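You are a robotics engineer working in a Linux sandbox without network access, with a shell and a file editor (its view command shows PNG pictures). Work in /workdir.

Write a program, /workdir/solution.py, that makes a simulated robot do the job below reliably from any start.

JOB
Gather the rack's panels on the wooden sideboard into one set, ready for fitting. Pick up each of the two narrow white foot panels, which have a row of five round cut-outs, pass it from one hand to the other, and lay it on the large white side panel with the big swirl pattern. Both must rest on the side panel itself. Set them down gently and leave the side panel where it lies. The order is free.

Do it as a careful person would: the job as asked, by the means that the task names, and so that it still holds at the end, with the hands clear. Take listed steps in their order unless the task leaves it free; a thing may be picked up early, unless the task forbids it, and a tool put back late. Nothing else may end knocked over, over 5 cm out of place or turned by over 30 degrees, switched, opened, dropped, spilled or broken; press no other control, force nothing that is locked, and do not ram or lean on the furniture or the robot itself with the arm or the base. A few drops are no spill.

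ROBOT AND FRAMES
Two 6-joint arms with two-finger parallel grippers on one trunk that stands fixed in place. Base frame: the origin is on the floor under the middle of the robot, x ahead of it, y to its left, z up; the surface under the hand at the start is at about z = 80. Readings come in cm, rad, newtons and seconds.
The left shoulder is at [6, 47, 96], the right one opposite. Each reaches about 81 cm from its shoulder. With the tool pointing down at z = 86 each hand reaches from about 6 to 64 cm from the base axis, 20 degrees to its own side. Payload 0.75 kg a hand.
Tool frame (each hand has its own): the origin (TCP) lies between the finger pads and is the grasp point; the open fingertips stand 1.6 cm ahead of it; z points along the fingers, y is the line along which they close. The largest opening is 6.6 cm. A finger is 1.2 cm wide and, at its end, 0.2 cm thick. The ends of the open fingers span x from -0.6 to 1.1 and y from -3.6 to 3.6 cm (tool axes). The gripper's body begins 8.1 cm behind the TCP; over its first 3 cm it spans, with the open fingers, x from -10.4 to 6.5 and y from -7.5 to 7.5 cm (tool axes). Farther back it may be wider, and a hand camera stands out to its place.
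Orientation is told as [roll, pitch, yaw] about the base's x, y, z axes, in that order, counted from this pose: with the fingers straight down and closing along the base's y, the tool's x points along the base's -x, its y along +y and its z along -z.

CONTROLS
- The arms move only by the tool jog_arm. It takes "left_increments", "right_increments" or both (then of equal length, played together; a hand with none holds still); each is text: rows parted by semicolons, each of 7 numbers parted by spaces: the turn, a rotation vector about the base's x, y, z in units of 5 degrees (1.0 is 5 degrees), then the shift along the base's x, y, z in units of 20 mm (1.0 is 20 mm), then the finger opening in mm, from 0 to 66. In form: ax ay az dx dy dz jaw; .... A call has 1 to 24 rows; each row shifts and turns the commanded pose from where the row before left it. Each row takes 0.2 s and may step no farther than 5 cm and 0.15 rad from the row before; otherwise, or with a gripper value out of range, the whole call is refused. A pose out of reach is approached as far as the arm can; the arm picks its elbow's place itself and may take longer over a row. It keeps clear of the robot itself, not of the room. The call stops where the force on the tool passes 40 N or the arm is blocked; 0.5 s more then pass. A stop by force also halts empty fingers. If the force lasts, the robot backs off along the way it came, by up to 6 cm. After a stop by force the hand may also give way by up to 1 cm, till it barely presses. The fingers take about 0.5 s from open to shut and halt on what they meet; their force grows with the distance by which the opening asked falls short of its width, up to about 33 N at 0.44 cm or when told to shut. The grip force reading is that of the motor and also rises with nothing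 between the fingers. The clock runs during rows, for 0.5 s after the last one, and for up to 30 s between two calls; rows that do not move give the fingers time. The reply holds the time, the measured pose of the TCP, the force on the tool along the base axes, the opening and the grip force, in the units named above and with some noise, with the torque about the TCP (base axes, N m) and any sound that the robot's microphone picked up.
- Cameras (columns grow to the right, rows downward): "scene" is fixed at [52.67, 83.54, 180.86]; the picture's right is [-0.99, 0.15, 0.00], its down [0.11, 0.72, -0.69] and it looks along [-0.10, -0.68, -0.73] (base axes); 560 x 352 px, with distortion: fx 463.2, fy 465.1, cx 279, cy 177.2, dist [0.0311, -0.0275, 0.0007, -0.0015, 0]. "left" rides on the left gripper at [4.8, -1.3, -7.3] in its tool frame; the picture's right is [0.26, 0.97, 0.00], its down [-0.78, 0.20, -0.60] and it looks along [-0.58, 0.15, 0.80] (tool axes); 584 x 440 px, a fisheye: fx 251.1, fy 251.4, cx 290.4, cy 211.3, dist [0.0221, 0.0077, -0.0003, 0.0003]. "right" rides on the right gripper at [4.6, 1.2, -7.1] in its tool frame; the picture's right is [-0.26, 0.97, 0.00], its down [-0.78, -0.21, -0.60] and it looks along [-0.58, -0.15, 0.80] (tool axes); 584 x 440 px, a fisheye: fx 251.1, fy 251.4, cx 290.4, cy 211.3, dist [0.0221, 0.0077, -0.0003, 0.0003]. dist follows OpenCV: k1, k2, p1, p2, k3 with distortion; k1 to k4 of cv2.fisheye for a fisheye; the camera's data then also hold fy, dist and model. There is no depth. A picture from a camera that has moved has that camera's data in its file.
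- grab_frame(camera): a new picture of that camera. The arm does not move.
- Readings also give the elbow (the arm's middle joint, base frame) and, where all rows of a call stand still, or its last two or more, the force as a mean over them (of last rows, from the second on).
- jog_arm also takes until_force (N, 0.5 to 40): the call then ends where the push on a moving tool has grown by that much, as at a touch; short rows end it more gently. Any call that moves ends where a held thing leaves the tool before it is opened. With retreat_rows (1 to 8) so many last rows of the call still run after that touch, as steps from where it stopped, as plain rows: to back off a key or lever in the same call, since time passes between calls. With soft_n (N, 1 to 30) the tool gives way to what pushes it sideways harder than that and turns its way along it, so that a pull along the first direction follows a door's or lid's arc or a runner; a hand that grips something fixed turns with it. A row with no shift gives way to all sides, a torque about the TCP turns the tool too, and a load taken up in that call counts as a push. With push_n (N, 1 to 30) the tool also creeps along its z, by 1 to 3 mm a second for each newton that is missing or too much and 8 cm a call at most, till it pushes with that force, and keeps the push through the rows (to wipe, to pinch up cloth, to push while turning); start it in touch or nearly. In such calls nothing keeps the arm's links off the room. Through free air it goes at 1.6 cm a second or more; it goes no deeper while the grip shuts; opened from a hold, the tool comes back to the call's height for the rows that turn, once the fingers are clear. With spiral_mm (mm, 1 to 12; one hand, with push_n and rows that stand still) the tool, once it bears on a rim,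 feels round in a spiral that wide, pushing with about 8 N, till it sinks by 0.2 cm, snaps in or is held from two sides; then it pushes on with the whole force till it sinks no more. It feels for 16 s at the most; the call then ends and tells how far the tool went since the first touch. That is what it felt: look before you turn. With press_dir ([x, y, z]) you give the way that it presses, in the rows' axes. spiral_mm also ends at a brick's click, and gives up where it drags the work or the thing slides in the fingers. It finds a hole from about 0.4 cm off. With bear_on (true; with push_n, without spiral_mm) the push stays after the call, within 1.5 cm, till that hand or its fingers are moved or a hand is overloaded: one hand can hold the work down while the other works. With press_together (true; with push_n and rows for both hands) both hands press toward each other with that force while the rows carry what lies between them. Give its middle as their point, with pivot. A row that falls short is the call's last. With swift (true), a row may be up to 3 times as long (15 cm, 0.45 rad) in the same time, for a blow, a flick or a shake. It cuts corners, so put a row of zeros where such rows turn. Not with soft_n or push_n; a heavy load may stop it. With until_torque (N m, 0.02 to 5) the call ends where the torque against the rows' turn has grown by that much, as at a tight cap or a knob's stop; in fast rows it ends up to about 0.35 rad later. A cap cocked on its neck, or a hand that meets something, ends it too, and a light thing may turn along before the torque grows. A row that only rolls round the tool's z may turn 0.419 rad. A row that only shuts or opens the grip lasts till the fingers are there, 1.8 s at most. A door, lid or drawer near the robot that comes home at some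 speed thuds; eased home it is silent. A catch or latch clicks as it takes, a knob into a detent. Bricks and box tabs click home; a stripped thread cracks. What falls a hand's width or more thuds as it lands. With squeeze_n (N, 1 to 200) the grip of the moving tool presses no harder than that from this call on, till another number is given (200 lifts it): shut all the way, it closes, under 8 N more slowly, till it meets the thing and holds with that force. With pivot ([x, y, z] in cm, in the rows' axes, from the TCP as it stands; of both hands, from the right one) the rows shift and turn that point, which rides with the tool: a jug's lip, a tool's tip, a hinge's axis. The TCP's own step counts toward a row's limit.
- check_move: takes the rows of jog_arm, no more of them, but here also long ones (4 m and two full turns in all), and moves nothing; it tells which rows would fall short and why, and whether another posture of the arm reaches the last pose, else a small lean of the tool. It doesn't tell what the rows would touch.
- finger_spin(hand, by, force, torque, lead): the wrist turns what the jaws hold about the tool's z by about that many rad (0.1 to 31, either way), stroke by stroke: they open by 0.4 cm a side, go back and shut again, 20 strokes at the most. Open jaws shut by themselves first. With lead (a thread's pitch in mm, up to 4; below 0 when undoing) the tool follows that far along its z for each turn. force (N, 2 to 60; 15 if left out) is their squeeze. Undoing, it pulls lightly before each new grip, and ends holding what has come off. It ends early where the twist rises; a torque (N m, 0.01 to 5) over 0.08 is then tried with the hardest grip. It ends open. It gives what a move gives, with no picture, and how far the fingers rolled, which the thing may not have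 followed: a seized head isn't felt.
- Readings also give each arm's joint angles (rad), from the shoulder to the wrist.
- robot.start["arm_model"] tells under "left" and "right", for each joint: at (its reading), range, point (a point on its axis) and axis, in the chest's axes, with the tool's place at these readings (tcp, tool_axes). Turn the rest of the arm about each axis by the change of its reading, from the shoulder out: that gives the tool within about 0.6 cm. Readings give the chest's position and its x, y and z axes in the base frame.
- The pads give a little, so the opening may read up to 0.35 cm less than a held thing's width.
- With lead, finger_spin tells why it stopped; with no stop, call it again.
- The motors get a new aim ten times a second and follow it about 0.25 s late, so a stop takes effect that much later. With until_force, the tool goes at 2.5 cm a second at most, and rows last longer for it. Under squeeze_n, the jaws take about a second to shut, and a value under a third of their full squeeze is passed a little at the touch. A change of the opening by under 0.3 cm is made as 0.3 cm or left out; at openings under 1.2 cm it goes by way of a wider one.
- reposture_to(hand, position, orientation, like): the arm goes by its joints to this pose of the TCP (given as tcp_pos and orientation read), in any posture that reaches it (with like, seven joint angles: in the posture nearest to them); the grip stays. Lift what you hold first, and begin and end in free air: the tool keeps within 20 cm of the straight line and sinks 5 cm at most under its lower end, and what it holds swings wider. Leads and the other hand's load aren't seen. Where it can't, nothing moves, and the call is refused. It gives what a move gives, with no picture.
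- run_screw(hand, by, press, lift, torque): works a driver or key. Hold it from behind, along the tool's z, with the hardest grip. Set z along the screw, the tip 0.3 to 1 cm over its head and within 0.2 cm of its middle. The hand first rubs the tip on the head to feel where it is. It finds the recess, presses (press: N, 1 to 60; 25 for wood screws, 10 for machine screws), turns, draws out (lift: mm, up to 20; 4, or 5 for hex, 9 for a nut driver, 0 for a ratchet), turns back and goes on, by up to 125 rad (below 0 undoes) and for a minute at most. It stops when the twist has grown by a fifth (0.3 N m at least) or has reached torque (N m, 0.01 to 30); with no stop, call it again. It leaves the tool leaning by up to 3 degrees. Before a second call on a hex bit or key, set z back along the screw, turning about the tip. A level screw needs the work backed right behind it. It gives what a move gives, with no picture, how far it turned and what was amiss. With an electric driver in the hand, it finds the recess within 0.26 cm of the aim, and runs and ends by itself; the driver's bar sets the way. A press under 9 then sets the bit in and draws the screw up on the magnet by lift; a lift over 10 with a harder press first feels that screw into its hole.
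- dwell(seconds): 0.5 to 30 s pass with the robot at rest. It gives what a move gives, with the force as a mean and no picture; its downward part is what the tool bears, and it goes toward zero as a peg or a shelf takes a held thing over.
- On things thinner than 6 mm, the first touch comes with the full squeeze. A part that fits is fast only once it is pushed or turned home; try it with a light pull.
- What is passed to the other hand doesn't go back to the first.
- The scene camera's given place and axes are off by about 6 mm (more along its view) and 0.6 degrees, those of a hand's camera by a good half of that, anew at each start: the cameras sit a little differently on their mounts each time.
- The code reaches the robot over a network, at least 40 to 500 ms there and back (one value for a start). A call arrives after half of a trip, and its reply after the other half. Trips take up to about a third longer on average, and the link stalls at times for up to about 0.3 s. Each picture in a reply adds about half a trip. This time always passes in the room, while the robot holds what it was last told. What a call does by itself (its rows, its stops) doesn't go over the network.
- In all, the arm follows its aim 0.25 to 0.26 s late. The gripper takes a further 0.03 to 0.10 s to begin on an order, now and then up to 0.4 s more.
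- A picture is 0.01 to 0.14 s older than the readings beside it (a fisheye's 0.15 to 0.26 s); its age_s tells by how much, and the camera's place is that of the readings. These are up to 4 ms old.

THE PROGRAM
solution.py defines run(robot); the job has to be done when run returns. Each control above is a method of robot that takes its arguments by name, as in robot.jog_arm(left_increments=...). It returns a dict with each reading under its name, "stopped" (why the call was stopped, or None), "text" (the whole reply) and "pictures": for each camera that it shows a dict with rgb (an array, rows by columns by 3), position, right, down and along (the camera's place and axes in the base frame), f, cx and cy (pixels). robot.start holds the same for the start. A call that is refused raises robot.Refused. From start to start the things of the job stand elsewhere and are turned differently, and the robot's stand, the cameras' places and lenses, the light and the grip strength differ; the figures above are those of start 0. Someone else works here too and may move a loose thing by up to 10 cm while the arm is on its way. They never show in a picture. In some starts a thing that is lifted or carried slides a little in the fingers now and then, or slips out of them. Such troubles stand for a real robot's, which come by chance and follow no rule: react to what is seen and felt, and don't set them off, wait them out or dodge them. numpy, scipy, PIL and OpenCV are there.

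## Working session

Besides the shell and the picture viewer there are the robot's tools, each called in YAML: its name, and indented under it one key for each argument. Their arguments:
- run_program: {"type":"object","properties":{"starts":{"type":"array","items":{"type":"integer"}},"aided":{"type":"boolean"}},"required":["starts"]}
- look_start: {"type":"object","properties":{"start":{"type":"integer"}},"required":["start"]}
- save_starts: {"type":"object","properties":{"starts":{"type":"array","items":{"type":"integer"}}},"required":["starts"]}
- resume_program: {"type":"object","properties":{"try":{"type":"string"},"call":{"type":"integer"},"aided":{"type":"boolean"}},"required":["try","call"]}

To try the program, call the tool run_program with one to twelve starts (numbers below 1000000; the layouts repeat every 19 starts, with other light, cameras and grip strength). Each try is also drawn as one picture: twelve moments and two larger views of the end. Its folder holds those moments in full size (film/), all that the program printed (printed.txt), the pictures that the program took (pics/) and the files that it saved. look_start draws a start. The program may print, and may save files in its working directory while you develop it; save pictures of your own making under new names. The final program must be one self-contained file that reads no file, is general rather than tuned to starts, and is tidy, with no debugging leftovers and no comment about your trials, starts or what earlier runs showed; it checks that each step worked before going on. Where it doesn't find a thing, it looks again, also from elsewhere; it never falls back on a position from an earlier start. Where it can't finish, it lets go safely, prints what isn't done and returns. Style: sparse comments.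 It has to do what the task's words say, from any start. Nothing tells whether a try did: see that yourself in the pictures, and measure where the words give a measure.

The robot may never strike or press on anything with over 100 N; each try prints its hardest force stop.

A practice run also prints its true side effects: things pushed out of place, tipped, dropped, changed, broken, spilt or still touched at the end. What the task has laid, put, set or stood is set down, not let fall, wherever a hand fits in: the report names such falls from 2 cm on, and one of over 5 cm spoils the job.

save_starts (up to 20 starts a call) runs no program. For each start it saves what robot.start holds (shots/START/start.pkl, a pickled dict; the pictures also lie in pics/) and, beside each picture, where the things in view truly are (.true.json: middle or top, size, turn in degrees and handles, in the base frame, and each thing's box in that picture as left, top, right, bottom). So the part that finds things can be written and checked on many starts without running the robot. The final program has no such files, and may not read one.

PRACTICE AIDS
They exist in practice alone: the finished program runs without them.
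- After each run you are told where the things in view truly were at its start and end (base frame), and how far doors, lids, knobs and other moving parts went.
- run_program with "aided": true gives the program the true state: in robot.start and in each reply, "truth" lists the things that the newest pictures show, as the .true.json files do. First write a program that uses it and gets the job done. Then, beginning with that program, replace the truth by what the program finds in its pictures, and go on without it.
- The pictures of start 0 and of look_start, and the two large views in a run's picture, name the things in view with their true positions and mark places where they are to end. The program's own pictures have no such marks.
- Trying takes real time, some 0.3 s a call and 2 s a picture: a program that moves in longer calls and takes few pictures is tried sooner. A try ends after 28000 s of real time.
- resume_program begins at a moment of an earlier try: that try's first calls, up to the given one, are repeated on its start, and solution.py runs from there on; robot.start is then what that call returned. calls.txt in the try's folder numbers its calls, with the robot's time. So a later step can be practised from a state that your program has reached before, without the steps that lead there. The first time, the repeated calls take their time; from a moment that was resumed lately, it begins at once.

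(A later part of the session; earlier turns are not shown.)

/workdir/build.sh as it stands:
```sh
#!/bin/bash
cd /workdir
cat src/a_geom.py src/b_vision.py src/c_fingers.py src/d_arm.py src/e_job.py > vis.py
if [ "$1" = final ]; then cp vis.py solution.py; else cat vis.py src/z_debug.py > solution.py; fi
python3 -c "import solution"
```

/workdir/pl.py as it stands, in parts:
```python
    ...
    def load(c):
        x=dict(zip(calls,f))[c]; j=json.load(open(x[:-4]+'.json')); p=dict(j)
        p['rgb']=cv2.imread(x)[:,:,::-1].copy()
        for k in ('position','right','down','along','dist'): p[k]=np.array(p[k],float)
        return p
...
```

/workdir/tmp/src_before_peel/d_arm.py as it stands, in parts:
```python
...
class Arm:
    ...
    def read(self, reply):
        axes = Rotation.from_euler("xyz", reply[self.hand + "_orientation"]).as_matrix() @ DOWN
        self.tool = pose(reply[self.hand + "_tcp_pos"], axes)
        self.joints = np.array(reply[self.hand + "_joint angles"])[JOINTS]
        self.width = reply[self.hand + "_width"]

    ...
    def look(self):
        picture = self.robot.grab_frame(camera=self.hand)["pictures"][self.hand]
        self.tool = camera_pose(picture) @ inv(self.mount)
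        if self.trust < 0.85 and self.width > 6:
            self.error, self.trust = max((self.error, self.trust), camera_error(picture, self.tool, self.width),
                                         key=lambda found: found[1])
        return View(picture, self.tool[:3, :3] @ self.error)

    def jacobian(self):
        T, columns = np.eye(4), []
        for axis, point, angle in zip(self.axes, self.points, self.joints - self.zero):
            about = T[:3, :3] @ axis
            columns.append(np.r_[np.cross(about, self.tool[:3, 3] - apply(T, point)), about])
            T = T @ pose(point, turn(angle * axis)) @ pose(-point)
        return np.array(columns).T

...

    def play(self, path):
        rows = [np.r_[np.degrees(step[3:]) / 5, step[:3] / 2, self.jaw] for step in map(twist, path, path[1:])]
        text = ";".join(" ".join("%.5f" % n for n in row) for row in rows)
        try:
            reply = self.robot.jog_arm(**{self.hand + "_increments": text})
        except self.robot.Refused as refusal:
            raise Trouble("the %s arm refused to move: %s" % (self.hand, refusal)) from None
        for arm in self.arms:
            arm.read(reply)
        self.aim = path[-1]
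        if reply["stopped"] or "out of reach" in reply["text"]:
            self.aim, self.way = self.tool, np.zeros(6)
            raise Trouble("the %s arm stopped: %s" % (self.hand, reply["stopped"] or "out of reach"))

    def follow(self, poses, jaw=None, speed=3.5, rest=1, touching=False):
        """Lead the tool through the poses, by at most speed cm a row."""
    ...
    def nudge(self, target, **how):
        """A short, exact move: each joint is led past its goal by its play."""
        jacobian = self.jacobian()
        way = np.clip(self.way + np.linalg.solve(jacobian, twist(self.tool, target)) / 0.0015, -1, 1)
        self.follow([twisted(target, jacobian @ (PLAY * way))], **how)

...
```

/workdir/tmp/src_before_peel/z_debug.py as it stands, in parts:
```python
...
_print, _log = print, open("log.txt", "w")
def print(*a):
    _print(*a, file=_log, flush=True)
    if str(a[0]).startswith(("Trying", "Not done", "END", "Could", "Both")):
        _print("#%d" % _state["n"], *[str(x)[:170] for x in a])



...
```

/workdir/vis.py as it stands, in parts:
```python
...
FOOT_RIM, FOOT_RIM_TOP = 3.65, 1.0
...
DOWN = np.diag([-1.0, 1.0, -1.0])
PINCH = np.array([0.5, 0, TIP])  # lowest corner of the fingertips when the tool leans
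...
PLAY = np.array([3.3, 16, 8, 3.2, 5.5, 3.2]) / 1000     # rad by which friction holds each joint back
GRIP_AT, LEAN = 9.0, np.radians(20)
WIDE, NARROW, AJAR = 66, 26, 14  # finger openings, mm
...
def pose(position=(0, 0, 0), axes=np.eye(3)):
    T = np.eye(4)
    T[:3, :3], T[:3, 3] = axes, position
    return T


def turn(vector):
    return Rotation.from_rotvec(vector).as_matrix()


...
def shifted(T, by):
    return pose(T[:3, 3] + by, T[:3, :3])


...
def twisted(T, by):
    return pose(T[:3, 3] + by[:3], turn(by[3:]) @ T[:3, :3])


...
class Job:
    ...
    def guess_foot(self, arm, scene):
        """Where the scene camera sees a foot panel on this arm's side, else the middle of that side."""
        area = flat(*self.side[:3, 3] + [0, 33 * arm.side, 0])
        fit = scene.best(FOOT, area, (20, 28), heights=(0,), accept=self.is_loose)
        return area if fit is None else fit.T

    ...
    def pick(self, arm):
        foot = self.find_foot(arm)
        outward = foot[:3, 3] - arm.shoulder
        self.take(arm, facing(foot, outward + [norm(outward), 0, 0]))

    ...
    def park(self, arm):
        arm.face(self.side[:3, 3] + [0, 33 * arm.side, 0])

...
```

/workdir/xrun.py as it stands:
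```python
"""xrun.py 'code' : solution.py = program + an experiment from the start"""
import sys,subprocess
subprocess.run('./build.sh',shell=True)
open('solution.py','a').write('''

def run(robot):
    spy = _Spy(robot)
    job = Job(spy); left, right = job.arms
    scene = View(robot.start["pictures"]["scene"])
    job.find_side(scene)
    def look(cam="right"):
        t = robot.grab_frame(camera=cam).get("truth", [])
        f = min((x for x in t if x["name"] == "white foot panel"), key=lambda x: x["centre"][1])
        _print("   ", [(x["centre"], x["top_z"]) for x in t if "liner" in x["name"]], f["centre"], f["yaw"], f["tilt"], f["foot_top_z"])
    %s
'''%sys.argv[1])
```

```bash
cd /workdir && python3 - <<'E'
import json,glob
for s in range(0,39):
    f=glob.glob('shots/%d/pics/*scene*.true.json'%s)+glob.glob('shots/%d/*scene*.true.json'%s)
    if not f: continue
    t=json.load(open(f[0])); t=t if isinstance(t,list) else t.get('things',t)
    if s>18: continue
    c=[x for x in t if 'liner' in x['name']]
    ft=sorted([x for x in t if x['name']=='white foot panel'],key=lambda x:x['centre'][1])
    sd=[x for x in t if x['name']=='white side panel'][0]
    print(s,[(x['centre'],x.get('top_z')) for x in c],[(x['centre'],x['yaw']) for x in ft],sd['centre'][:2],sd.get('size'))
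E
grep -n "" runs/044_start117/calls.txt | tail -12 | cut -c1-150
```

```text
0 [([48.0, -28.8, 80.1], 80.2)] [([53.8, -35.5, 81.5], 141.0), ([48.0, 30.5, 81.4], 90.0)] [48.0, 5.0] [26.6, 34.0, 2.8]
1 [([53.0, -28.9, 80.1], 80.2)] [([51.7, -33.2, 81.6], -61.0), ([53.0, 30.5, 81.4], 90.0)] [53.0, 5.0] [26.6, 34.0, 2.8]
2 [([48.0, -33.9, 80.1], 80.2)] [([52.0, -44.8, 81.5], -65.0), ([48.0, 25.5, 81.4], 90.0)] [48.0, 0.0] [26.6, 34.0, 2.8]
3 [([53.0, -33.9, 80.1], 80.2)] [([47.3, -33.1, 81.5], -123.0), ([53.0, 25.5, 81.4], 90.0)] [53.0, 0.0] [26.6, 34.0, 2.8]
4 [([53.0, -28.9, 80.1], 80.2)] [([47.7, -34.8, 81.5], 27.0), ([54.2, 32.9, 81.4], 93.0)] [53.0, 5.0] [26.6, 34.0, 2.8]
5 [([48.0, -33.9, 80.1], 80.2)] [([43.0, -29.4, 81.5], 76.0), ([48.0, 25.5, 81.4], 90.0)] [48.0, 0.0] [26.6, 34.0, 2.8]
6 [([48.0, -28.9, 80.1], 80.2)] [([41.5, -25.5, 81.5], 78.0), ([44.6, 30.2, 81.4], 88.0)] [48.0, 5.0] [26.6, 34.0, 2.8]
7 [([48.0, -28.8, 80.1], 80.2)] [([43.3, -30.5, 81.5], 80.0), ([49.5, 30.8, 81.4], -87.0)] [48.0, 5.0] [26.6, 34.0, 2.8]
8 [([48.0, -33.9, 80.1], 80.2)] [([49.4, -29.7, 81.6], 89.0), ([52.1, 30.5, 81.4], 90.0)] [48.0, 0.0] [26.6, 34.0, 2.8]
9 [([53.0, -33.8, 80.1], 80.2)] [([46.4, -39.5, 81.5], -51.0), ([49.1, 29.7, 81.4], -91.0)] [53.0, 0.0] [26.6, 34.0, 2.8]
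10 [([48.0, -28.8, 80.1], 80.2)] [([45.8, -36.2, 81.6], 80.0), ([51.7, 35.4, 81.4], 88.0)] [48.0, 5.0] [26.6, 34.0, 2.8]
11 [([48.0, -23.9, 80.1], 80.2)] [([50.3, -28.8, 81.5], 125.0), ([48.0, 35.5, 81.4], 90.0)] [48.0, 10.0] [26.6, 34.0, 2.8]
12 [([53.0, -33.9, 80.1], 80.2)] [([58.2, -36.9, 81.5], 146.0), ([53.0, 25.5, 81.4], 90.0)] [53.0, 0.0] [26.6, 34.0, 2.8]
13 [([48.0, -28.8, 80.1], 80.2)] [([37.9, -34.9, 81.5], 24.0), ([45.2, 33.7, 81.4], 82.0)] [48.0, 5.0] [26.6, 34.0, 2.8]
14 [([48.0, -23.9, 80.1], 80.2)] [([50.0, -21.5, 81.6], -97.0), ([48.0, 35.5, 81.4], 90.0)] [48.0, 10.0] [26.6, 34.0, 2.8]
15 [([53.0, -28.9, 80.1], 80.2)] [([53.5, -36.5, 81.6], 102.0), ([51.8, 33.6, 81.4], 76.0)] [53.0, 5.0] [26.6, 34.0, 2.8]
16 [([48.0, -33.9, 80.1], 80.2)] [([45.5, -33.3, 81.6], 107.0), ([48.0, 25.5, 81.4], 90.0)] [48.0, 0.0] [26.6, 34.0, 2.8]
17 [([48.0, -23.8, 80.1], 80.2)] [([45.3, -23.9, 81.5], 51.0), ([45.7, 39.4, 81.4], -91.0)] [48.0, 10.0] [26.6, 34.0, 2.8]
18 [([48.0, -33.8, 80.1], 80.2)] [([51.7, -33.4, 81.5], -108.0), ([41.7, 36.7, 81.4], -162.0)] [48.0, 0.0] [26.6, 34.0, 2.8]
9:9 12.6 s grab_frame
10:10 14.1 s jog_arm
11:11 14.2 s grab_frame
12:12 15.5 s jog_arm
13:13 17.0 s jog_arm
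14:14 17.1 s grab_frame
15:15 17.5 s grab_frame
16:16 19.3 s jog_arm
17:17 19.4 s grab_frame
18:18 21.6 s jog_arm
19:19 22.8 s jog_arm
20:20 22.8 s grab_frame
```

```bash
cd /workdir && python3 - <<'E'
s=open('src/d_arm.py').read()
s=s.replace('''    def play(self, path):''','''    def play(self, path, **how):''')
s=s.replace('''self.robot.jog_arm(**{self.hand + "_increments": text})''','''self.robot.jog_arm(**{self.hand + "_increments": text}, **how)''')
open('src/d_arm.py','w').write(s)
E
cat > tmp/p1.txt <<'E'
def soft(jaw):
        way = right.way / 2
        right.follow([twisted(right.tool, right.jacobian() @ (PLAY * way))], touching=True)
        right.way = way; right.jaw = 0
        right.play([right.aim] * 8, squeeze_n=3); look("scene")
        right.play([right.aim] * 3, squeeze_n=200)
    right.set_jaw = soft
    job.park(right); job.loose=job.guess_foot(right,scene); job.pick(right); look("scene")
    away = -right.side * (right.tool @ right.held)[:3, 1]; T0 = right.tool
    right.nudge(shifted(T0, 1.0*away + [0,0,0.4]), speed=0.3, touching=True)
    right.follow([shifted(T0, 1.8*away + [0,0,0.9]), shifted(T0, 2.8*away + [0,0,2.4])], speed=0.5); look("scene")
E
python3 xrun.py "$(cat tmp/p1.txt)"
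```

```text
(no output)
```

run_program:
  starts: [117,136,174,212,231,250]
  aided: true

```text
start 117: the program ran to its end; ended at 24 s after 20 calls; force stops 0; side effects: foot panel is still touched; picture: runs/045_start117/film.png
truly, at the start (base frame, cm): white foot panel middle [53.0, 25.5, 81.4], turned 90.0 degrees; white side panel middle [53.0, 0.0, 81.5], turned -180.0 degrees; white foot panel middle [47.3, -33.1, 81.5], turned -123.0 degrees; blue liner cloth middle [53.0, -33.8, 80.1], its own corners [[66.2, -58.6, 80.1], [65.8, -10.7, 80.1], [40.1, -9.7, 80.1], [40.5, -57.6, 80.1]], 100% lying open; top sideboard drawer middle [47.4, -20.0, 63.1], slid to 0.0 (shut 0.0, open 28.8)
truly, at the end (base frame, cm): white foot panel middle [53.0, 25.5, 81.4], turned 90.0 degrees; white side panel middle [53.0, 0.0, 81.5], turned -180.0 degrees; white foot panel middle [48.4, -30.7, 83.5], turned -122.0 degrees; blue liner cloth middle [53.8, -33.2, 80.2], its own corners [[69.3, -55.0, 80.1], [65.8, -10.6, 80.1], [40.1, -9.7, 80.1], [43.7, -57.4, 80.1]], 98% lying open; top sideboard drawer middle [47.4, -20.0, 63.1], slid to 0.0 (shut 0.0, open 28.8)
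truly, parts that move: top sideboard drawer slides from 0 (shut) to 288 (open) mm: 0 at the start, 0 to 0 on the way, 0 at the end
    [([53.0, -33.8, 80.1], 80.4)] [47.2, -33.1, 81.5] -123.0 0 [80.1, 83.0]
    [([53.1, -33.8, 80.1], 80.6)] [47.3, -33.2, 81.6] -123.0 0 [80.1, 83.1]
    [([53.8, -33.2, 80.2], 82.3)] [48.4, -30.7, 83.5] -122.0 1 [81.9, 85.1]

start 136: the program ran to its end; ended at 32 s after 20 calls; force stops 0; side effects: foot panel is still touched; picture: runs/045_start136/film.png
truly, at the start (base frame, cm): white foot panel middle [53.0, 25.5, 81.4], turned 90.0 degrees; white side panel middle [53.0, 0.0, 81.5], turned -180.0 degrees; white foot panel middle [47.3, -33.1, 81.5], turned -123.0 degrees; blue liner cloth middle [53.0, -33.8, 80.1], its own corners [[66.2, -58.6, 80.1], [65.8, -10.7, 80.1], [40.1, -9.7, 80.1], [40.5, -57.6, 80.1]], 100% lying open
truly, at the end (base frame, cm): white foot panel middle [53.0, 25.5, 81.4], turned 90.0 degrees; white side panel middle [53.0, 0.0, 81.5], turned -180.0 degrees; white foot panel middle [48.5, -30.9, 83.4], turned -124.0 degrees; blue liner cloth middle [53.6, -33.3, 80.2], its own corners [[68.8, -55.6, 80.1], [65.8, -10.6, 80.1], [40.1, -9.7, 80.1], [43.1, -57.5, 80.1]], 99% lying open; top sideboard drawer middle [47.4, -20.0, 63.1], slid to 0.0 (shut 0.0, open 28.8)
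truly, parts that move: top sideboard drawer slides from 0 (shut) to 288 (open) mm: 0 at the start, 0 to 0 on the way, 0 at the end
    [([53.0, -33.8, 80.1], 80.4)] [47.3, -33.2, 81.5] -123.0 0 [80.1, 83.0]
    [([53.0, -33.8, 80.1], 80.4)] [47.3, -33.2, 81.5] -123.0 0 [80.1, 83.0]
    [([53.6, -33.3, 80.2], 82.1)] [48.5, -30.9, 83.4] -124.0 1 [81.7, 85.1]

start 174: the program ran to its end; ended at 28 s after 22 calls; force stops 0; side effects: foot panel is still touched; picture: runs/045_start174/film.png
truly, at the start (base frame, cm): white foot panel middle [53.0, 25.5, 81.4], turned 90.0 degrees; white side panel middle [53.0, 0.0, 81.5], turned 180.0 degrees; white foot panel middle [47.3, -33.1, 81.5], turned -123.0 degrees; blue liner cloth middle [53.0, -33.9, 80.1], its own corners [[66.2, -58.6, 80.1], [65.8, -10.7, 80.1], [40.1, -9.7, 80.1], [40.5, -57.6, 80.1]], 100% lying open; top sideboard drawer middle [47.4, -20.0, 63.1], slid to 0.0 (shut 0.0, open 28.8); tape measure middle [65.0, 43.0, 83.3], turned 180.0 degrees
truly, at the end (base frame, cm): white foot panel middle [53.0, 25.5, 81.4], turned 90.0 degrees; white side panel middle [53.0, 0.0, 81.5], turned 180.0 degrees; white foot panel middle [48.2, -31.0, 83.3], turned -123.0 degrees; blue liner cloth middle [53.5, -33.4, 80.2], its own corners [[68.5, -55.7, 80.1], [65.8, -10.7, 80.1], [40.1, -9.7, 80.1], [42.8, -57.5, 80.1]], 99% lying open; top sideboard drawer middle [47.4, -20.0, 63.1], slid to 0.0 (shut 0.0, open 28.8); tape measure middle [65.0, 43.0, 83.3], turned 180.0 degrees
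truly, parts that move: top sideboard drawer slides from 0 (shut) to 288 (open) mm: 0 at the start, 0 to 0 on the way, 0 at the end
    [([53.0, -33.9, 80.1], 80.4)] [47.1, -33.3, 81.5] -123.0 0 [80.1, 83.0]
    [([53.0, -33.9, 80.1], 80.4)] [47.1, -33.3, 81.5] -123.0 0 [80.1, 83.0]
    [([53.5, -33.4, 80.2], 82.0)] [48.2, -31.0, 83.3] -123.0 1 [81.6, 85.1]

start 212: the program ran to its end; ended at 29 s after 20 calls; force stops 0; side effects: foot panel is still touched; picture: runs/045_start212/film.png
truly, at the start (base frame, cm): white foot panel middle [53.0, 25.5, 81.4], turned 90.0 degrees; white side panel middle [53.0, 0.0, 81.5], turned 180.0 degrees; white foot panel middle [47.3, -33.1, 81.5], turned -123.0 degrees; blue liner cloth middle [53.0, -33.9, 80.1], its own corners [[66.2, -58.6, 80.1], [65.8, -10.7, 80.1], [40.1, -9.7, 80.1], [40.5, -57.6, 80.1]], 100% lying open; top sideboard drawer middle [47.4, -20.0, 63.1], slid to 0.0 (shut 0.0, open 28.8); tape measure middle [65.0, 43.0, 83.3], turned 180.0 degrees
truly, at the end (base frame, cm): white foot panel middle [53.0, 25.5, 81.4], turned 90.0 degrees; white side panel middle [53.0, 0.0, 81.5], turned 180.0 degrees; white foot panel middle [48.3, -31.1, 83.5], turned -124.0 degrees; blue liner cloth middle [53.5, -33.4, 80.2], its own corners [[68.3, -56.2, 80.1], [65.8, -10.7, 80.1], [40.1, -9.7, 80.1], [42.5, -57.5, 80.1]], 100% lying open; top sideboard drawer middle [47.4, -20.0, 63.1], slid to 0.0 (shut 0.0, open 28.8); tape measure middle [65.0, 43.0, 83.3], turned 180.0 degrees
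truly, parts that move: top sideboard drawer slides from 0 (shut) to 288 (open) mm: 0 at the start, 0 to 0 on the way, 0 at the end
    [([53.0, -33.9, 80.1], 80.4)] [47.2, -33.3, 81.5] -124.0 0 [80.1, 83.0]
    [([53.0, -33.9, 80.1], 80.6)] [47.2, -33.3, 81.6] -124.0 0 [80.1, 83.1]
    [([53.5, -33.4, 80.2], 82.3)] [48.3, -31.2, 83.5] -124.0 1 [81.8, 85.1]

start 231: the program ran to its end; ended at 32 s after 20 calls; force stops 0; side effects: foot panel is still touched; picture: runs/045_start231/film.png
truly, at the start (base frame, cm): white foot panel middle [53.0, 25.5, 81.4], turned 90.0 degrees; white side panel middle [53.0, 0.0, 81.5], turned -180.0 degrees; white foot panel middle [47.3, -33.1, 81.5], turned -123.0 degrees; blue liner cloth middle [53.0, -33.8, 80.1], its own corners [[66.2, -58.6, 80.1], [65.8, -10.7, 80.1], [40.1, -9.7, 80.1], [40.5, -57.6, 80.1]], 100% lying open
truly, at the end (base frame, cm): white foot panel middle [53.0, 25.5, 81.4], turned 90.0 degrees; white side panel middle [53.0, 0.0, 81.5], turned -180.0 degrees; white foot panel middle [48.7, -30.4, 83.5], turned -123.0 degrees; blue liner cloth middle [53.2, -33.7, 80.1], its own corners [[67.0, -57.9, 80.1], [65.8, -10.6, 80.1], [40.1, -9.7, 80.1], [41.3, -57.7, 80.1]], 100% lying open; top sideboard drawer middle [47.4, -20.0, 63.1], slid to 0.0 (shut 0.0, open 28.8)
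truly, parts that move: top sideboard drawer slides from 0 (shut) to 288 (open) mm: 0 at the start, 0 to 0 on the way, 0 at the end
    [([53.0, -33.8, 80.1], 80.3)] [47.4, -33.0, 81.5] -123.0 0 [80.1, 83.0]
    [([53.0, -33.8, 80.1], 80.3)] [47.4, -33.0, 81.5] -123.0 0 [80.1, 83.0]
    [([53.2, -33.7, 80.1], 80.6)] [48.7, -30.4, 83.5] -123.0 1 [81.7, 85.3]

start 250: the program ran to its end; ended at 33 s after 20 calls; force stops 0; side effects: foot panel is still touched; picture: runs/045_start250/film.png
truly, at the start (base frame, cm): white foot panel middle [53.0, 25.5, 81.4], turned 90.0 degrees; white side panel middle [53.0, 0.0, 81.5], turned 180.0 degrees; white foot panel middle [47.3, -33.1, 81.5], turned -123.0 degrees; blue liner cloth middle [53.0, -33.9, 80.1], its own corners [[66.2, -58.6, 80.1], [65.8, -10.7, 80.1], [40.1, -9.7, 80.1], [40.5, -57.6, 80.1]], 100% lying open; top sideboard drawer middle [47.4, -20.0, 63.1], slid to 0.0 (shut 0.0, open 28.8)
truly, at the end (base frame, cm): white foot panel middle [53.0, 25.5, 81.4], turned 90.0 degrees; white side panel middle [53.0, 0.0, 81.5], turned 180.0 degrees; white foot panel middle [48.5, -30.6, 83.4], turned -123.0 degrees; blue liner cloth middle [53.8, -33.1, 80.2], its own corners [[69.5, -54.8, 80.1], [65.8, -10.7, 80.1], [40.1, -9.7, 80.1], [43.8, -57.4, 80.1]], 98% lying open; top sideboard drawer middle [47.4, -20.0, 63.1], slid to 0.0 (shut 0.0, open 28.8)
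truly, parts that move: top sideboard drawer slides from 0 (shut) to 288 (open) mm: 0 at the start, 0 to 0 on the way, 0 at the end
    [([53.0, -33.8, 80.1], 80.4)] [47.3, -33.0, 81.5] -123.0 0 [80.1, 83.0]
    [([53.0, -33.8, 80.1], 80.5)] [47.3, -33.1, 81.5] -123.0 0 [80.1, 83.0]
    [([53.8, -33.1, 80.2], 82.1)] [48.5, -30.6, 83.4] -123.0 1 [81.7, 85.1]
```

```bash
cd /workdir && cat > tmp/p1.txt <<'E'
def grip(panel, height, self=right):
        place = (-GRIP_AT - height * np.tan(LEAN), self.side * FOOT_RIM, height)
        return panel @ pose(place, turn([-self.side * np.radians(5), 0, 0]) @ turn([0, -LEAN, 0]) @ DOWN) @ pose(-PINCH)
    right.grip = grip
    job.park(right); job.loose=job.guess_foot(right,scene); job.pick(right); look("scene")
    T0 = right.tool
    right.nudge(shifted(T0, [0,0,1.0]), speed=0.5, touching=True)
    right.follow([shifted(T0, [0,0,3])], speed=1); look("scene")
E
python3 xrun.py "$(cat tmp/p1.txt)"
```

```text
(no output)
```

run_program:
  starts: [117,136,174,212,231,250]
  aided: true

```text
start 117: the program ran to its end; ended at 21 s after 18 calls; force stops 0; side effects: foot panel is still touched; picture: runs/046_start117/film.png
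truly, at the start (base frame, cm): white foot panel middle [53.0, 25.5, 81.4], turned 90.0 degrees; white side panel middle [53.0, 0.0, 81.5], turned -180.0 degrees; white foot panel middle [47.3, -33.1, 81.5], turned -123.0 degrees; blue liner cloth middle [53.0, -33.8, 80.1], its own corners [[66.2, -58.6, 80.1], [65.8, -10.7, 80.1], [40.1, -9.7, 80.1], [40.5, -57.6, 80.1]], 100% lying open; top sideboard drawer middle [47.4, -20.0, 63.1], slid to 0.0 (shut 0.0, open 28.8)
truly, at the end (base frame, cm): white foot panel middle [53.0, 25.5, 81.4], turned 90.0 degrees; white side panel middle [53.0, 0.0, 81.5], turned -180.0 degrees; white foot panel middle [46.8, -33.1, 83.7], turned -123.0 degrees; blue liner cloth middle [53.0, -33.8, 80.2], its own corners [[66.6, -57.8, 80.1], [65.8, -10.7, 80.1], [40.1, -9.7, 80.1], [40.9, -57.6, 80.1]], 100% lying open; top sideboard drawer middle [47.4, -20.0, 63.1], slid to 0.0 (shut 0.0, open 28.8)
truly, parts that move: top sideboard drawer slides from 0 (shut) to 288 (open) mm: 0 at the start, 0 to 0 on the way, 0 at the end
    [([53.0, -33.8, 80.1], 80.6)] [47.2, -33.2, 81.8] -123.0 5 [79.8, 83.7]
    [([53.0, -33.8, 80.2], 82.3)] [46.8, -33.1, 83.7] -123.0 5 [81.5, 85.9]

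start 136: the program ran to its end; ended at 29 s after 18 calls; force stops 0; side effects: foot panel is still touched; picture: runs/046_start136/film.png
truly, at the start (base frame, cm): white foot panel middle [53.0, 25.5, 81.4], turned 90.0 degrees; white side panel middle [53.0, 0.0, 81.5], turned -180.0 degrees; white foot panel middle [47.3, -33.1, 81.5], turned -123.0 degrees; blue liner cloth middle [53.0, -33.8, 80.1], its own corners [[66.2, -58.6, 80.1], [65.8, -10.7, 80.1], [40.1, -9.7, 80.1], [40.5, -57.6, 80.1]], 100% lying open
truly, at the end (base frame, cm): white foot panel middle [53.0, 25.5, 81.4], turned 90.0 degrees; white side panel middle [53.0, 0.0, 81.5], turned -180.0 degrees; white foot panel middle [46.8, -33.3, 83.8], turned -123.0 degrees; blue liner cloth middle [53.0, -33.8, 80.1], its own corners [[66.2, -58.6, 80.1], [65.8, -10.7, 80.1], [40.1, -9.7, 80.1], [40.5, -57.6, 80.1]], 100% lying open; top sideboard drawer middle [47.4, -20.0, 63.1], slid to 0.0 (shut 0.0, open 28.8)
truly, parts that move: top sideboard drawer slides from 0 (shut) to 288 (open) mm: 0 at the start, 0 to 0 on the way, 0 at the end
    [([53.0, -33.8, 80.1], 80.2)] [47.2, -33.3, 81.7] -123.0 4 [79.9, 83.6]
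    [([53.0, -33.8, 80.1], 80.2)] [46.8, -33.4, 83.8] -123.0 3 [81.8, 85.7]

start 174: the program ran to its end; ended at 23 s after 18 calls; force stops 0; side effects: foot panel is still touched; picture: runs/046_start174/film.png
truly, at the start (base frame, cm): white foot panel middle [53.0, 25.5, 81.4], turned 90.0 degrees; white side panel middle [53.0, 0.0, 81.5], turned 180.0 degrees; white foot panel middle [47.3, -33.1, 81.5], turned -123.0 degrees; blue liner cloth middle [53.0, -33.9, 80.1], its own corners [[66.2, -58.6, 80.1], [65.8, -10.7, 80.1], [40.1, -9.7, 80.1], [40.5, -57.6, 80.1]], 100% lying open; top sideboard drawer middle [47.4, -20.0, 63.1], slid to 0.0 (shut 0.0, open 28.8); tape measure middle [65.0, 43.0, 83.3], turned 180.0 degrees
truly, at the end (base frame, cm): white foot panel middle [53.0, 25.5, 81.4], turned 90.0 degrees; white side panel middle [53.0, 0.0, 81.5], turned 180.0 degrees; white foot panel middle [47.0, -32.8, 83.8], turned -122.0 degrees; blue liner cloth middle [53.1, -33.8, 80.1], its own corners [[66.5, -58.4, 80.1], [65.8, -10.7, 80.1], [40.1, -9.7, 80.1], [40.8, -57.6, 80.1]], 100% lying open; top sideboard drawer middle [47.4, -20.0, 63.1], slid to 0.0 (shut 0.0, open 28.8); tape measure middle [65.0, 43.0, 83.3], turned 180.0 degrees
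truly, parts that move: top sideboard drawer slides from 0 (shut) to 288 (open) mm: 0 at the start, 0 to 0 on the way, 0 at the end
    [([53.1, -33.8, 80.1], 80.3)] [47.3, -33.0, 81.8] -123.0 4 [79.8, 83.7]
    [([53.1, -33.8, 80.1], 80.3)] [47.0, -32.8, 83.8] -122.0 5 [81.7, 86.0]

start 212: the program ran to its end; ended at 26 s after 18 calls; force stops 0; side effects: foot panel is still touched; picture: runs/046_start212/film.png
truly, at the start (base frame, cm): white foot panel middle [53.0, 25.5, 81.4], turned 90.0 degrees; white side panel middle [53.0, 0.0, 81.5], turned 180.0 degrees; white foot panel middle [47.3, -33.1, 81.5], turned -123.0 degrees; blue liner cloth middle [53.0, -33.9, 80.1], its own corners [[66.2, -58.6, 80.1], [65.8, -10.7, 80.1], [40.1, -9.7, 80.1], [40.5, -57.6, 80.1]], 100% lying open; top sideboard drawer middle [47.4, -20.0, 63.1], slid to 0.0 (shut 0.0, open 28.8); tape measure middle [65.0, 43.0, 83.3], turned 180.0 degrees
truly, at the end (base frame, cm): white foot panel middle [53.0, 25.5, 81.4], turned 90.0 degrees; white side panel middle [53.0, 0.0, 81.5], turned 180.0 degrees; white foot panel middle [46.7, -33.3, 83.8], turned -123.0 degrees; blue liner cloth middle [53.0, -33.8, 80.2], its own corners [[66.8, -57.6, 80.1], [65.8, -10.7, 80.1], [40.1, -9.7, 80.1], [41.0, -57.7, 80.1]], 100% lying open; top sideboard drawer middle [47.4, -20.0, 63.1], slid to 0.0 (shut 0.0, open 28.8); tape measure middle [65.0, 43.0, 83.3], turned 180.0 degrees
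truly, parts that move: top sideboard drawer slides from 0 (shut) to 288 (open) mm: 0 at the start, 0 to 0 on the way, 0 at the end
    [([53.0, -33.9, 80.1], 80.4)] [47.2, -33.4, 81.8] -123.0 6 [79.8, 83.8]
    [([53.0, -33.8, 80.2], 82.5)] [46.7, -33.3, 83.8] -123.0 5 [81.6, 86.0]

start 231: the program ran to its end; ended at 28 s after 18 calls; force stops 0; side effects: foot panel is still touched; picture: runs/046_start231/film.png
truly, at the start (base frame, cm): white foot panel middle [53.0, 25.5, 81.4], turned 90.0 degrees; white side panel middle [53.0, 0.0, 81.5], turned -180.0 degrees; white foot panel middle [47.3, -33.1, 81.5], turned -123.0 degrees; blue liner cloth middle [53.0, -33.8, 80.1], its own corners [[66.2, -58.6, 80.1], [65.8, -10.7, 80.1], [40.1, -9.7, 80.1], [40.5, -57.6, 80.1]], 100% lying open
truly, at the end (base frame, cm): white foot panel middle [53.0, 25.5, 81.4], turned 90.0 degrees; white side panel middle [53.0, 0.0, 81.5], turned -180.0 degrees; white foot panel middle [46.8, -33.3, 83.9], turned -123.0 degrees; blue liner cloth middle [53.0, -33.8, 80.1], its own corners [[66.2, -58.6, 80.1], [65.8, -10.7, 80.1], [40.1, -9.7, 80.1], [40.5, -57.6, 80.1]], 100% lying open; top sideboard drawer middle [47.4, -20.0, 63.1], slid to 0.0 (shut 0.0, open 28.8)
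truly, parts that move: top sideboard drawer slides from 0 (shut) to 288 (open) mm: 0 at the start, 0 to 0 on the way, 0 at the end
    [([53.0, -33.8, 80.1], 80.2)] [47.1, -33.4, 81.7] -123.0 4 [79.9, 83.6]
    [([53.0, -33.8, 80.1], 80.2)] [46.8, -33.3, 83.9] -123.0 4 [81.8, 85.9]

start 250: the program ran to its end; ended at 29 s after 18 calls; force stops 0; side effects: foot panel is still touched; picture: runs/046_start250/film.png
truly, at the start (base frame, cm): white foot panel middle [53.0, 25.5, 81.4], turned 90.0 degrees; white side panel middle [53.0, 0.0, 81.5], turned 180.0 degrees; white foot panel middle [47.3, -33.1, 81.5], turned -123.0 degrees; blue liner cloth middle [53.0, -33.9, 80.1], its own corners [[66.2, -58.6, 80.1], [65.8, -10.7, 80.1], [40.1, -9.7, 80.1], [40.5, -57.6, 80.1]], 100% lying open; top sideboard drawer middle [47.4, -20.0, 63.1], slid to 0.0 (shut 0.0, open 28.8)
truly, at the end (base frame, cm): white foot panel middle [53.0, 25.5, 81.4], turned 90.0 degrees; white side panel middle [53.0, 0.0, 81.5], turned 180.0 degrees; white foot panel middle [46.9, -33.1, 83.8], turned -123.0 degrees; blue liner cloth middle [53.0, -33.8, 80.2], its own corners [[66.6, -57.8, 80.1], [65.8, -10.7, 80.1], [40.1, -9.7, 80.1], [40.9, -57.6, 80.1]], 100% lying open; top sideboard drawer middle [47.4, -20.0, 63.1], slid to 0.0 (shut 0.0, open 28.8)
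truly, parts that move: top sideboard drawer slides from 0 (shut) to 288 (open) mm: 0 at the start, 0 to 0 on the way, 0 at the end
    [([53.0, -33.9, 80.1], 80.6)] [47.2, -33.2, 81.8] -123.0 5 [79.8, 83.7]
    [([53.0, -33.8, 80.2], 82.4)] [46.9, -33.1, 83.8] -123.0 5 [81.7, 85.9]
```

```bash
cd /workdir && cat > tmp/p1.txt <<'E'
def grip(panel, height, self=right):
        place = (-GRIP_AT - height * np.tan(LEAN), self.side * FOOT_RIM, height)
        return panel @ pose(place, turn([0, 0, -self.side * np.radians(3.5)]) @ turn([0, -LEAN, 0]) @ DOWN) @ pose(-PINCH)
    right.grip = grip
    job.park(right); job.loose=job.guess_foot(right,scene); job.pick(right); look("scene")
    away = -right.side * (right.tool @ right.held)[:3, 1]; T0 = right.tool
    right.nudge(shifted(T0, 0.6*away + [0,0,0.8]), speed=0.3, touching=True)
    right.follow([shifted(T0, 0.6*away + [0,0,3])], speed=1); look("scene")
E
python3 xrun.py "$(cat tmp/p1.txt)"
```

```text
(no output)
```

run_program:
  starts: [117,136,174,212,231,250]
  aided: true

```text
start 117: the program ran to its end; ended at 21 s after 18 calls; force stops 0; side effects: foot panel is still touched; picture: runs/047_start117/film.png
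truly, at the start (base frame, cm): white foot panel middle [53.0, 25.5, 81.4], turned 90.0 degrees; white side panel middle [53.0, 0.0, 81.5], turned -180.0 degrees; white foot panel middle [47.3, -33.1, 81.5], turned -123.0 degrees; blue liner cloth middle [53.0, -33.8, 80.1], its own corners [[66.2, -58.6, 80.1], [65.8, -10.7, 80.1], [40.1, -9.7, 80.1], [40.5, -57.6, 80.1]], 100% lying open; top sideboard drawer middle [47.4, -20.0, 63.1], slid to 0.0 (shut 0.0, open 28.8)
truly, at the end (base frame, cm): white foot panel middle [53.0, 25.5, 81.4], turned 90.0 degrees; white side panel middle [53.0, 0.0, 81.5], turned -180.0 degrees; white foot panel middle [47.2, -32.2, 83.4], turned -119.0 degrees; blue liner cloth middle [53.4, -33.4, 80.1], its own corners [[67.8, -56.9, 80.1], [65.8, -10.7, 80.1], [40.1, -9.7, 80.1], [42.1, -57.5, 80.1]], 100% lying open; top sideboard drawer middle [47.4, -20.0, 63.1], slid to 0.0 (shut 0.0, open 28.8)
truly, parts that move: top sideboard drawer slides from 0 (shut) to 288 (open) mm: 0 at the start, 0 to 0 on the way, 0 at the end
    [([53.4, -33.4, 80.1], 81.8)] [47.4, -32.8, 81.6] -119.0 1 [80.0, 83.1]
    [([53.4, -33.4, 80.1], 81.8)] [47.2, -32.2, 83.4] -119.0 1 [81.7, 85.1]

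start 136: the program ran to its end; ended at 28 s after 18 calls; force stops 0; side effects: foot panel is still touched; picture: runs/047_start136/film.png
truly, at the start (base frame, cm): white foot panel middle [53.0, 25.5, 81.4], turned 90.0 degrees; white side panel middle [53.0, 0.0, 81.5], turned -180.0 degrees; white foot panel middle [47.3, -33.1, 81.5], turned -123.0 degrees; blue liner cloth middle [53.0, -33.8, 80.1], its own corners [[66.2, -58.6, 80.1], [65.8, -10.7, 80.1], [40.1, -9.7, 80.1], [40.5, -57.6, 80.1]], 100% lying open
truly, at the end (base frame, cm): white foot panel middle [53.0, 25.5, 81.4], turned 90.0 degrees; white side panel middle [53.0, 0.0, 81.5], turned -180.0 degrees; white foot panel middle [47.2, -32.2, 83.4], turned -119.0 degrees; blue liner cloth middle [53.4, -33.4, 80.2], its own corners [[68.0, -56.3, 80.1], [65.8, -10.6, 80.1], [40.1, -9.7, 80.1], [42.3, -57.6, 80.1]], 100% lying open; top sideboard drawer middle [47.4, -20.0, 63.1], slid to 0.0 (shut 0.0, open 28.8)
truly, parts that move: top sideboard drawer slides from 0 (shut) to 288 (open) mm: 0 at the start, 0 to 0 on the way, 0 at the end
    [([53.2, -33.6, 80.1], 80.6)] [47.3, -32.8, 81.5] -120.0 0 [80.1, 83.0]
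    [([53.4, -33.4, 80.2], 82.6)] [47.2, -32.2, 83.4] -119.0 2 [81.6, 85.3]

start 174: the program ran to its end; ended at 24 s after 18 calls; force stops 0; side effects: foot panel is still touched; picture: runs/047_start174/film.png
truly, at the start (base frame, cm): white foot panel middle [53.0, 25.5, 81.4], turned 90.0 degrees; white side panel middle [53.0, 0.0, 81.5], turned 180.0 degrees; white foot panel middle [47.3, -33.1, 81.5], turned -123.0 degrees; blue liner cloth middle [53.0, -33.9, 80.1], its own corners [[66.2, -58.6, 80.1], [65.8, -10.7, 80.1], [40.1, -9.7, 80.1], [40.5, -57.6, 80.1]], 100% lying open; top sideboard drawer middle [47.4, -20.0, 63.1], slid to 0.0 (shut 0.0, open 28.8); tape measure middle [65.0, 43.0, 83.3], turned 180.0 degrees
truly, at the end (base frame, cm): white foot panel middle [53.0, 25.5, 81.4], turned 90.0 degrees; white side panel middle [53.0, 0.0, 81.5], turned 180.0 degrees; white foot panel middle [47.3, -32.1, 83.4], turned -120.0 degrees; blue liner cloth middle [53.4, -33.4, 80.2], its own corners [[68.1, -56.3, 80.1], [65.8, -10.7, 80.1], [40.1, -9.7, 80.1], [42.3, -57.6, 80.1]], 100% lying open; top sideboard drawer middle [47.4, -20.0, 63.1], slid to 0.0 (shut 0.0, open 28.8); tape measure middle [65.0, 43.0, 83.3], turned 180.0 degrees
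truly, parts that move: top sideboard drawer slides from 0 (shut) to 288 (open) mm: 0 at the start, 0 to 0 on the way, 0 at the end
    [([53.2, -33.7, 80.1], 80.8)] [47.3, -32.8, 81.5] -120.0 0 [80.1, 83.0]
    [([53.4, -33.4, 80.2], 82.6)] [47.3, -32.1, 83.4] -120.0 1 [81.5, 85.2]

start 212: the program ran to its end; ended at 26 s after 18 calls; force stops 0; side effects: foot panel is still touched; picture: runs/047_start212/film.png
truly, at the start (base frame, cm): white foot panel middle [53.0, 25.5, 81.4], turned 90.0 degrees; white side panel middle [53.0, 0.0, 81.5], turned 180.0 degrees; white foot panel middle [47.3, -33.1, 81.5], turned -123.0 degrees; blue liner cloth middle [53.0, -33.9, 80.1], its own corners [[66.2, -58.6, 80.1], [65.8, -10.7, 80.1], [40.1, -9.7, 80.1], [40.5, -57.6, 80.1]], 100% lying open; top sideboard drawer middle [47.4, -20.0, 63.1], slid to 0.0 (shut 0.0, open 28.8); tape measure middle [65.0, 43.0, 83.3], turned 180.0 degrees
truly, at the end (base frame, cm): white foot panel middle [53.0, 25.5, 81.4], turned 90.0 degrees; white side panel middle [53.0, 0.0, 81.5], turned 180.0 degrees; white foot panel middle [47.3, -32.1, 83.5], turned -120.0 degrees; blue liner cloth middle [53.4, -33.4, 80.2], its own corners [[68.1, -56.2, 80.1], [65.8, -10.7, 80.1], [40.1, -9.7, 80.1], [42.3, -57.6, 80.1]], 100% lying open; top sideboard drawer middle [47.4, -20.0, 63.1], slid to 0.0 (shut 0.0, open 28.8); tape measure middle [65.0, 43.0, 83.3], turned 180.0 degrees
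truly, parts that move: top sideboard drawer slides from 0 (shut) to 288 (open) mm: 0 at the start, 0 to 0 on the way, 0 at the end
    [([53.2, -33.7, 80.1], 80.6)] [47.4, -32.8, 81.6] -121.0 0 [80.1, 83.1]
    [([53.4, -33.4, 80.2], 82.7)] [47.3, -32.1, 83.5] -120.0 1 [81.8, 85.3]

start 231: the program ran to its end; ended at 29 s after 18 calls; force stops 0; side effects: foot panel is still touched; picture: runs/047_start231/film.png
truly, at the start (base frame, cm): white foot panel middle [53.0, 25.5, 81.4], turned 90.0 degrees; white side panel middle [53.0, 0.0, 81.5], turned -180.0 degrees; white foot panel middle [47.3, -33.1, 81.5], turned -123.0 degrees; blue liner cloth middle [53.0, -33.8, 80.1], its own corners [[66.2, -58.6, 80.1], [65.8, -10.7, 80.1], [40.1, -9.7, 80.1], [40.5, -57.6, 80.1]], 100% lying open
truly, at the end (base frame, cm): white foot panel middle [53.0, 25.5, 81.4], turned 90.0 degrees; white side panel middle [53.0, 0.0, 81.5], turned -180.0 degrees; white foot panel middle [47.2, -32.2, 83.5], turned -120.0 degrees; blue liner cloth middle [53.4, -33.4, 80.2], its own corners [[68.1, -56.3, 80.1], [65.8, -10.6, 80.1], [40.1, -9.7, 80.1], [42.3, -57.6, 80.1]], 100% lying open; top sideboard drawer middle [47.4, -20.0, 63.1], slid to 0.0 (shut 0.0, open 28.8)
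truly, parts that move: top sideboard drawer slides from 0 (shut) to 288 (open) mm: 0 at the start, 0 to 0 on the way, 0 at the end
    [([53.2, -33.6, 80.1], 80.9)] [47.3, -32.8, 81.5] -120.0 0 [80.0, 83.0]
    [([53.4, -33.4, 80.2], 82.6)] [47.2, -32.2, 83.5] -120.0 1 [81.6, 85.3]

start 250: the program ran to its end; ended at 29 s after 18 calls; force stops 0; side effects: foot panel is still touched; picture: runs/047_start250/film.png
truly, at the start (base frame, cm): white foot panel middle [53.0, 25.5, 81.4], turned 90.0 degrees; white side panel middle [53.0, 0.0, 81.5], turned 180.0 degrees; white foot panel middle [47.3, -33.1, 81.5], turned -123.0 degrees; blue liner cloth middle [53.0, -33.9, 80.1], its own corners [[66.2, -58.6, 80.1], [65.8, -10.7, 80.1], [40.1, -9.7, 80.1], [40.5, -57.6, 80.1]], 100% lying open; top sideboard drawer middle [47.4, -20.0, 63.1], slid to 0.0 (shut 0.0, open 28.8)
truly, at the end (base frame, cm): white foot panel middle [53.0, 25.5, 81.4], turned 90.0 degrees; white side panel middle [53.0, 0.0, 81.5], turned 180.0 degrees; white foot panel middle [47.1, -32.0, 83.3], turned -119.0 degrees; blue liner cloth middle [53.4, -33.4, 80.2], its own corners [[68.2, -56.0, 80.1], [65.8, -10.7, 80.1], [40.1, -9.7, 80.1], [42.5, -57.5, 80.1]], 99% lying open; top sideboard drawer middle [47.4, -20.0, 63.1], slid to 0.0 (shut 0.0, open 28.8)
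truly, parts that move: top sideboard drawer slides from 0 (shut) to 288 (open) mm: 0 at the start, 0 to 0 on the way, 0 at the end
    [([53.3, -33.6, 80.1], 80.9)] [47.4, -32.6, 81.5] -120.0 0 [80.1, 83.0]
    [([53.4, -33.4, 80.2], 82.7)] [47.1, -32.1, 83.3] -119.0 1 [81.5, 85.1]
```

```bash
cd /workdir && python3 exp.py 'look(); jog([[0,0,0,0,0,4,0]]+[[0]*7]*2, swift=True); look(); still(0,2); look()'
```

```text
(no output)
```

resume_program:
  try: "047_start174"
  call: 18
  aided: true

```text
start 174: the program ran to its end; ended at 27 s after 5 calls; force stops 0; side effects: basket liner was pushed out of place; foot panel is still touched; picture: runs/048_start174/film.png
truly, at the start (base frame, cm): white foot panel middle [53.0, 25.5, 81.4], turned 90.0 degrees; white side panel middle [53.0, 0.0, 81.5], turned 180.0 degrees; white foot panel middle [47.3, -33.1, 81.5], turned -123.0 degrees; blue liner cloth middle [53.0, -33.9, 80.1], its own corners [[66.2, -58.6, 80.1], [65.8, -10.7, 80.1], [40.1, -9.7, 80.1], [40.5, -57.6, 80.1]], 100% lying open; top sideboard drawer middle [47.4, -20.0, 63.1], slid to 0.0 (shut 0.0, open 28.8); tape measure middle [65.0, 43.0, 83.3], turned 180.0 degrees
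truly, at the end (base frame, cm): white foot panel middle [53.0, 25.5, 81.4], turned 90.0 degrees; white side panel middle [53.0, 0.0, 81.5], turned 180.0 degrees; white foot panel middle [47.1, -31.5, 91.0], turned -119.0 degrees; blue liner cloth middle [54.5, -32.2, 81.6], its own corners [[70.8, -46.5, 80.1], [65.8, -10.7, 80.1], [40.1, -9.9, 80.1], [47.5, -56.2, 80.1]], 88% lying open; top sideboard drawer middle [47.4, -20.0, 63.1], slid to 0.0 (shut 0.0, open 28.8); tape measure middle [65.0, 43.0, 83.3], turned 180.0 degrees
truly, parts that move: top sideboard drawer slides from 0 (shut) to 288 (open) mm: 0 at the start, 0 to 0 on the way, 0 at the end
    [([53.4, -33.4, 80.2], 82.6)] [47.3, -32.1, 83.4] -120.0 1 [81.5, 85.2]
[38.16, -29.08, 92.55] [3.4, 0.0, -11.9] 0.21 
    [([54.5, -32.2, 81.6], 89.3)] [47.1, -31.6, 90.9] -119.0 2 [88.8, 93.0]
[38.18, -29.05, 92.6] [2.8, -0.5, -9.9] 0.21 
    [([54.5, -32.2, 81.6], 89.3)] [47.1, -31.5, 91.0] -119.0 2 [88.9, 93.1]
```

```bash
cd /workdir && cat > tmp/p1.txt <<'E'
job.park(right); job.loose=job.guess_foot(right,scene); job.pick(right)
    tops = []
    def top():
        tops.append([x["top_z"] for x in robot.grab_frame(camera="scene")["truth"] if "liner" in x["name"]][0])
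    top()
    for k in range(5):
        right.follow([], jaw=NARROW, rest=2, touching=True)
        right.follow([], jaw=0, rest=3, touching=True); top()
    _print(tops); look("scene")
    T0 = right.tool
    right.nudge(shifted(T0, [0,0,1.0]), speed=0.5, touching=True)
    right.follow([shifted(T0, [0,0,3])], speed=1); look("scene")
E
python3 xrun.py "$(cat tmp/p1.txt)"
```

```text
(no output)
```

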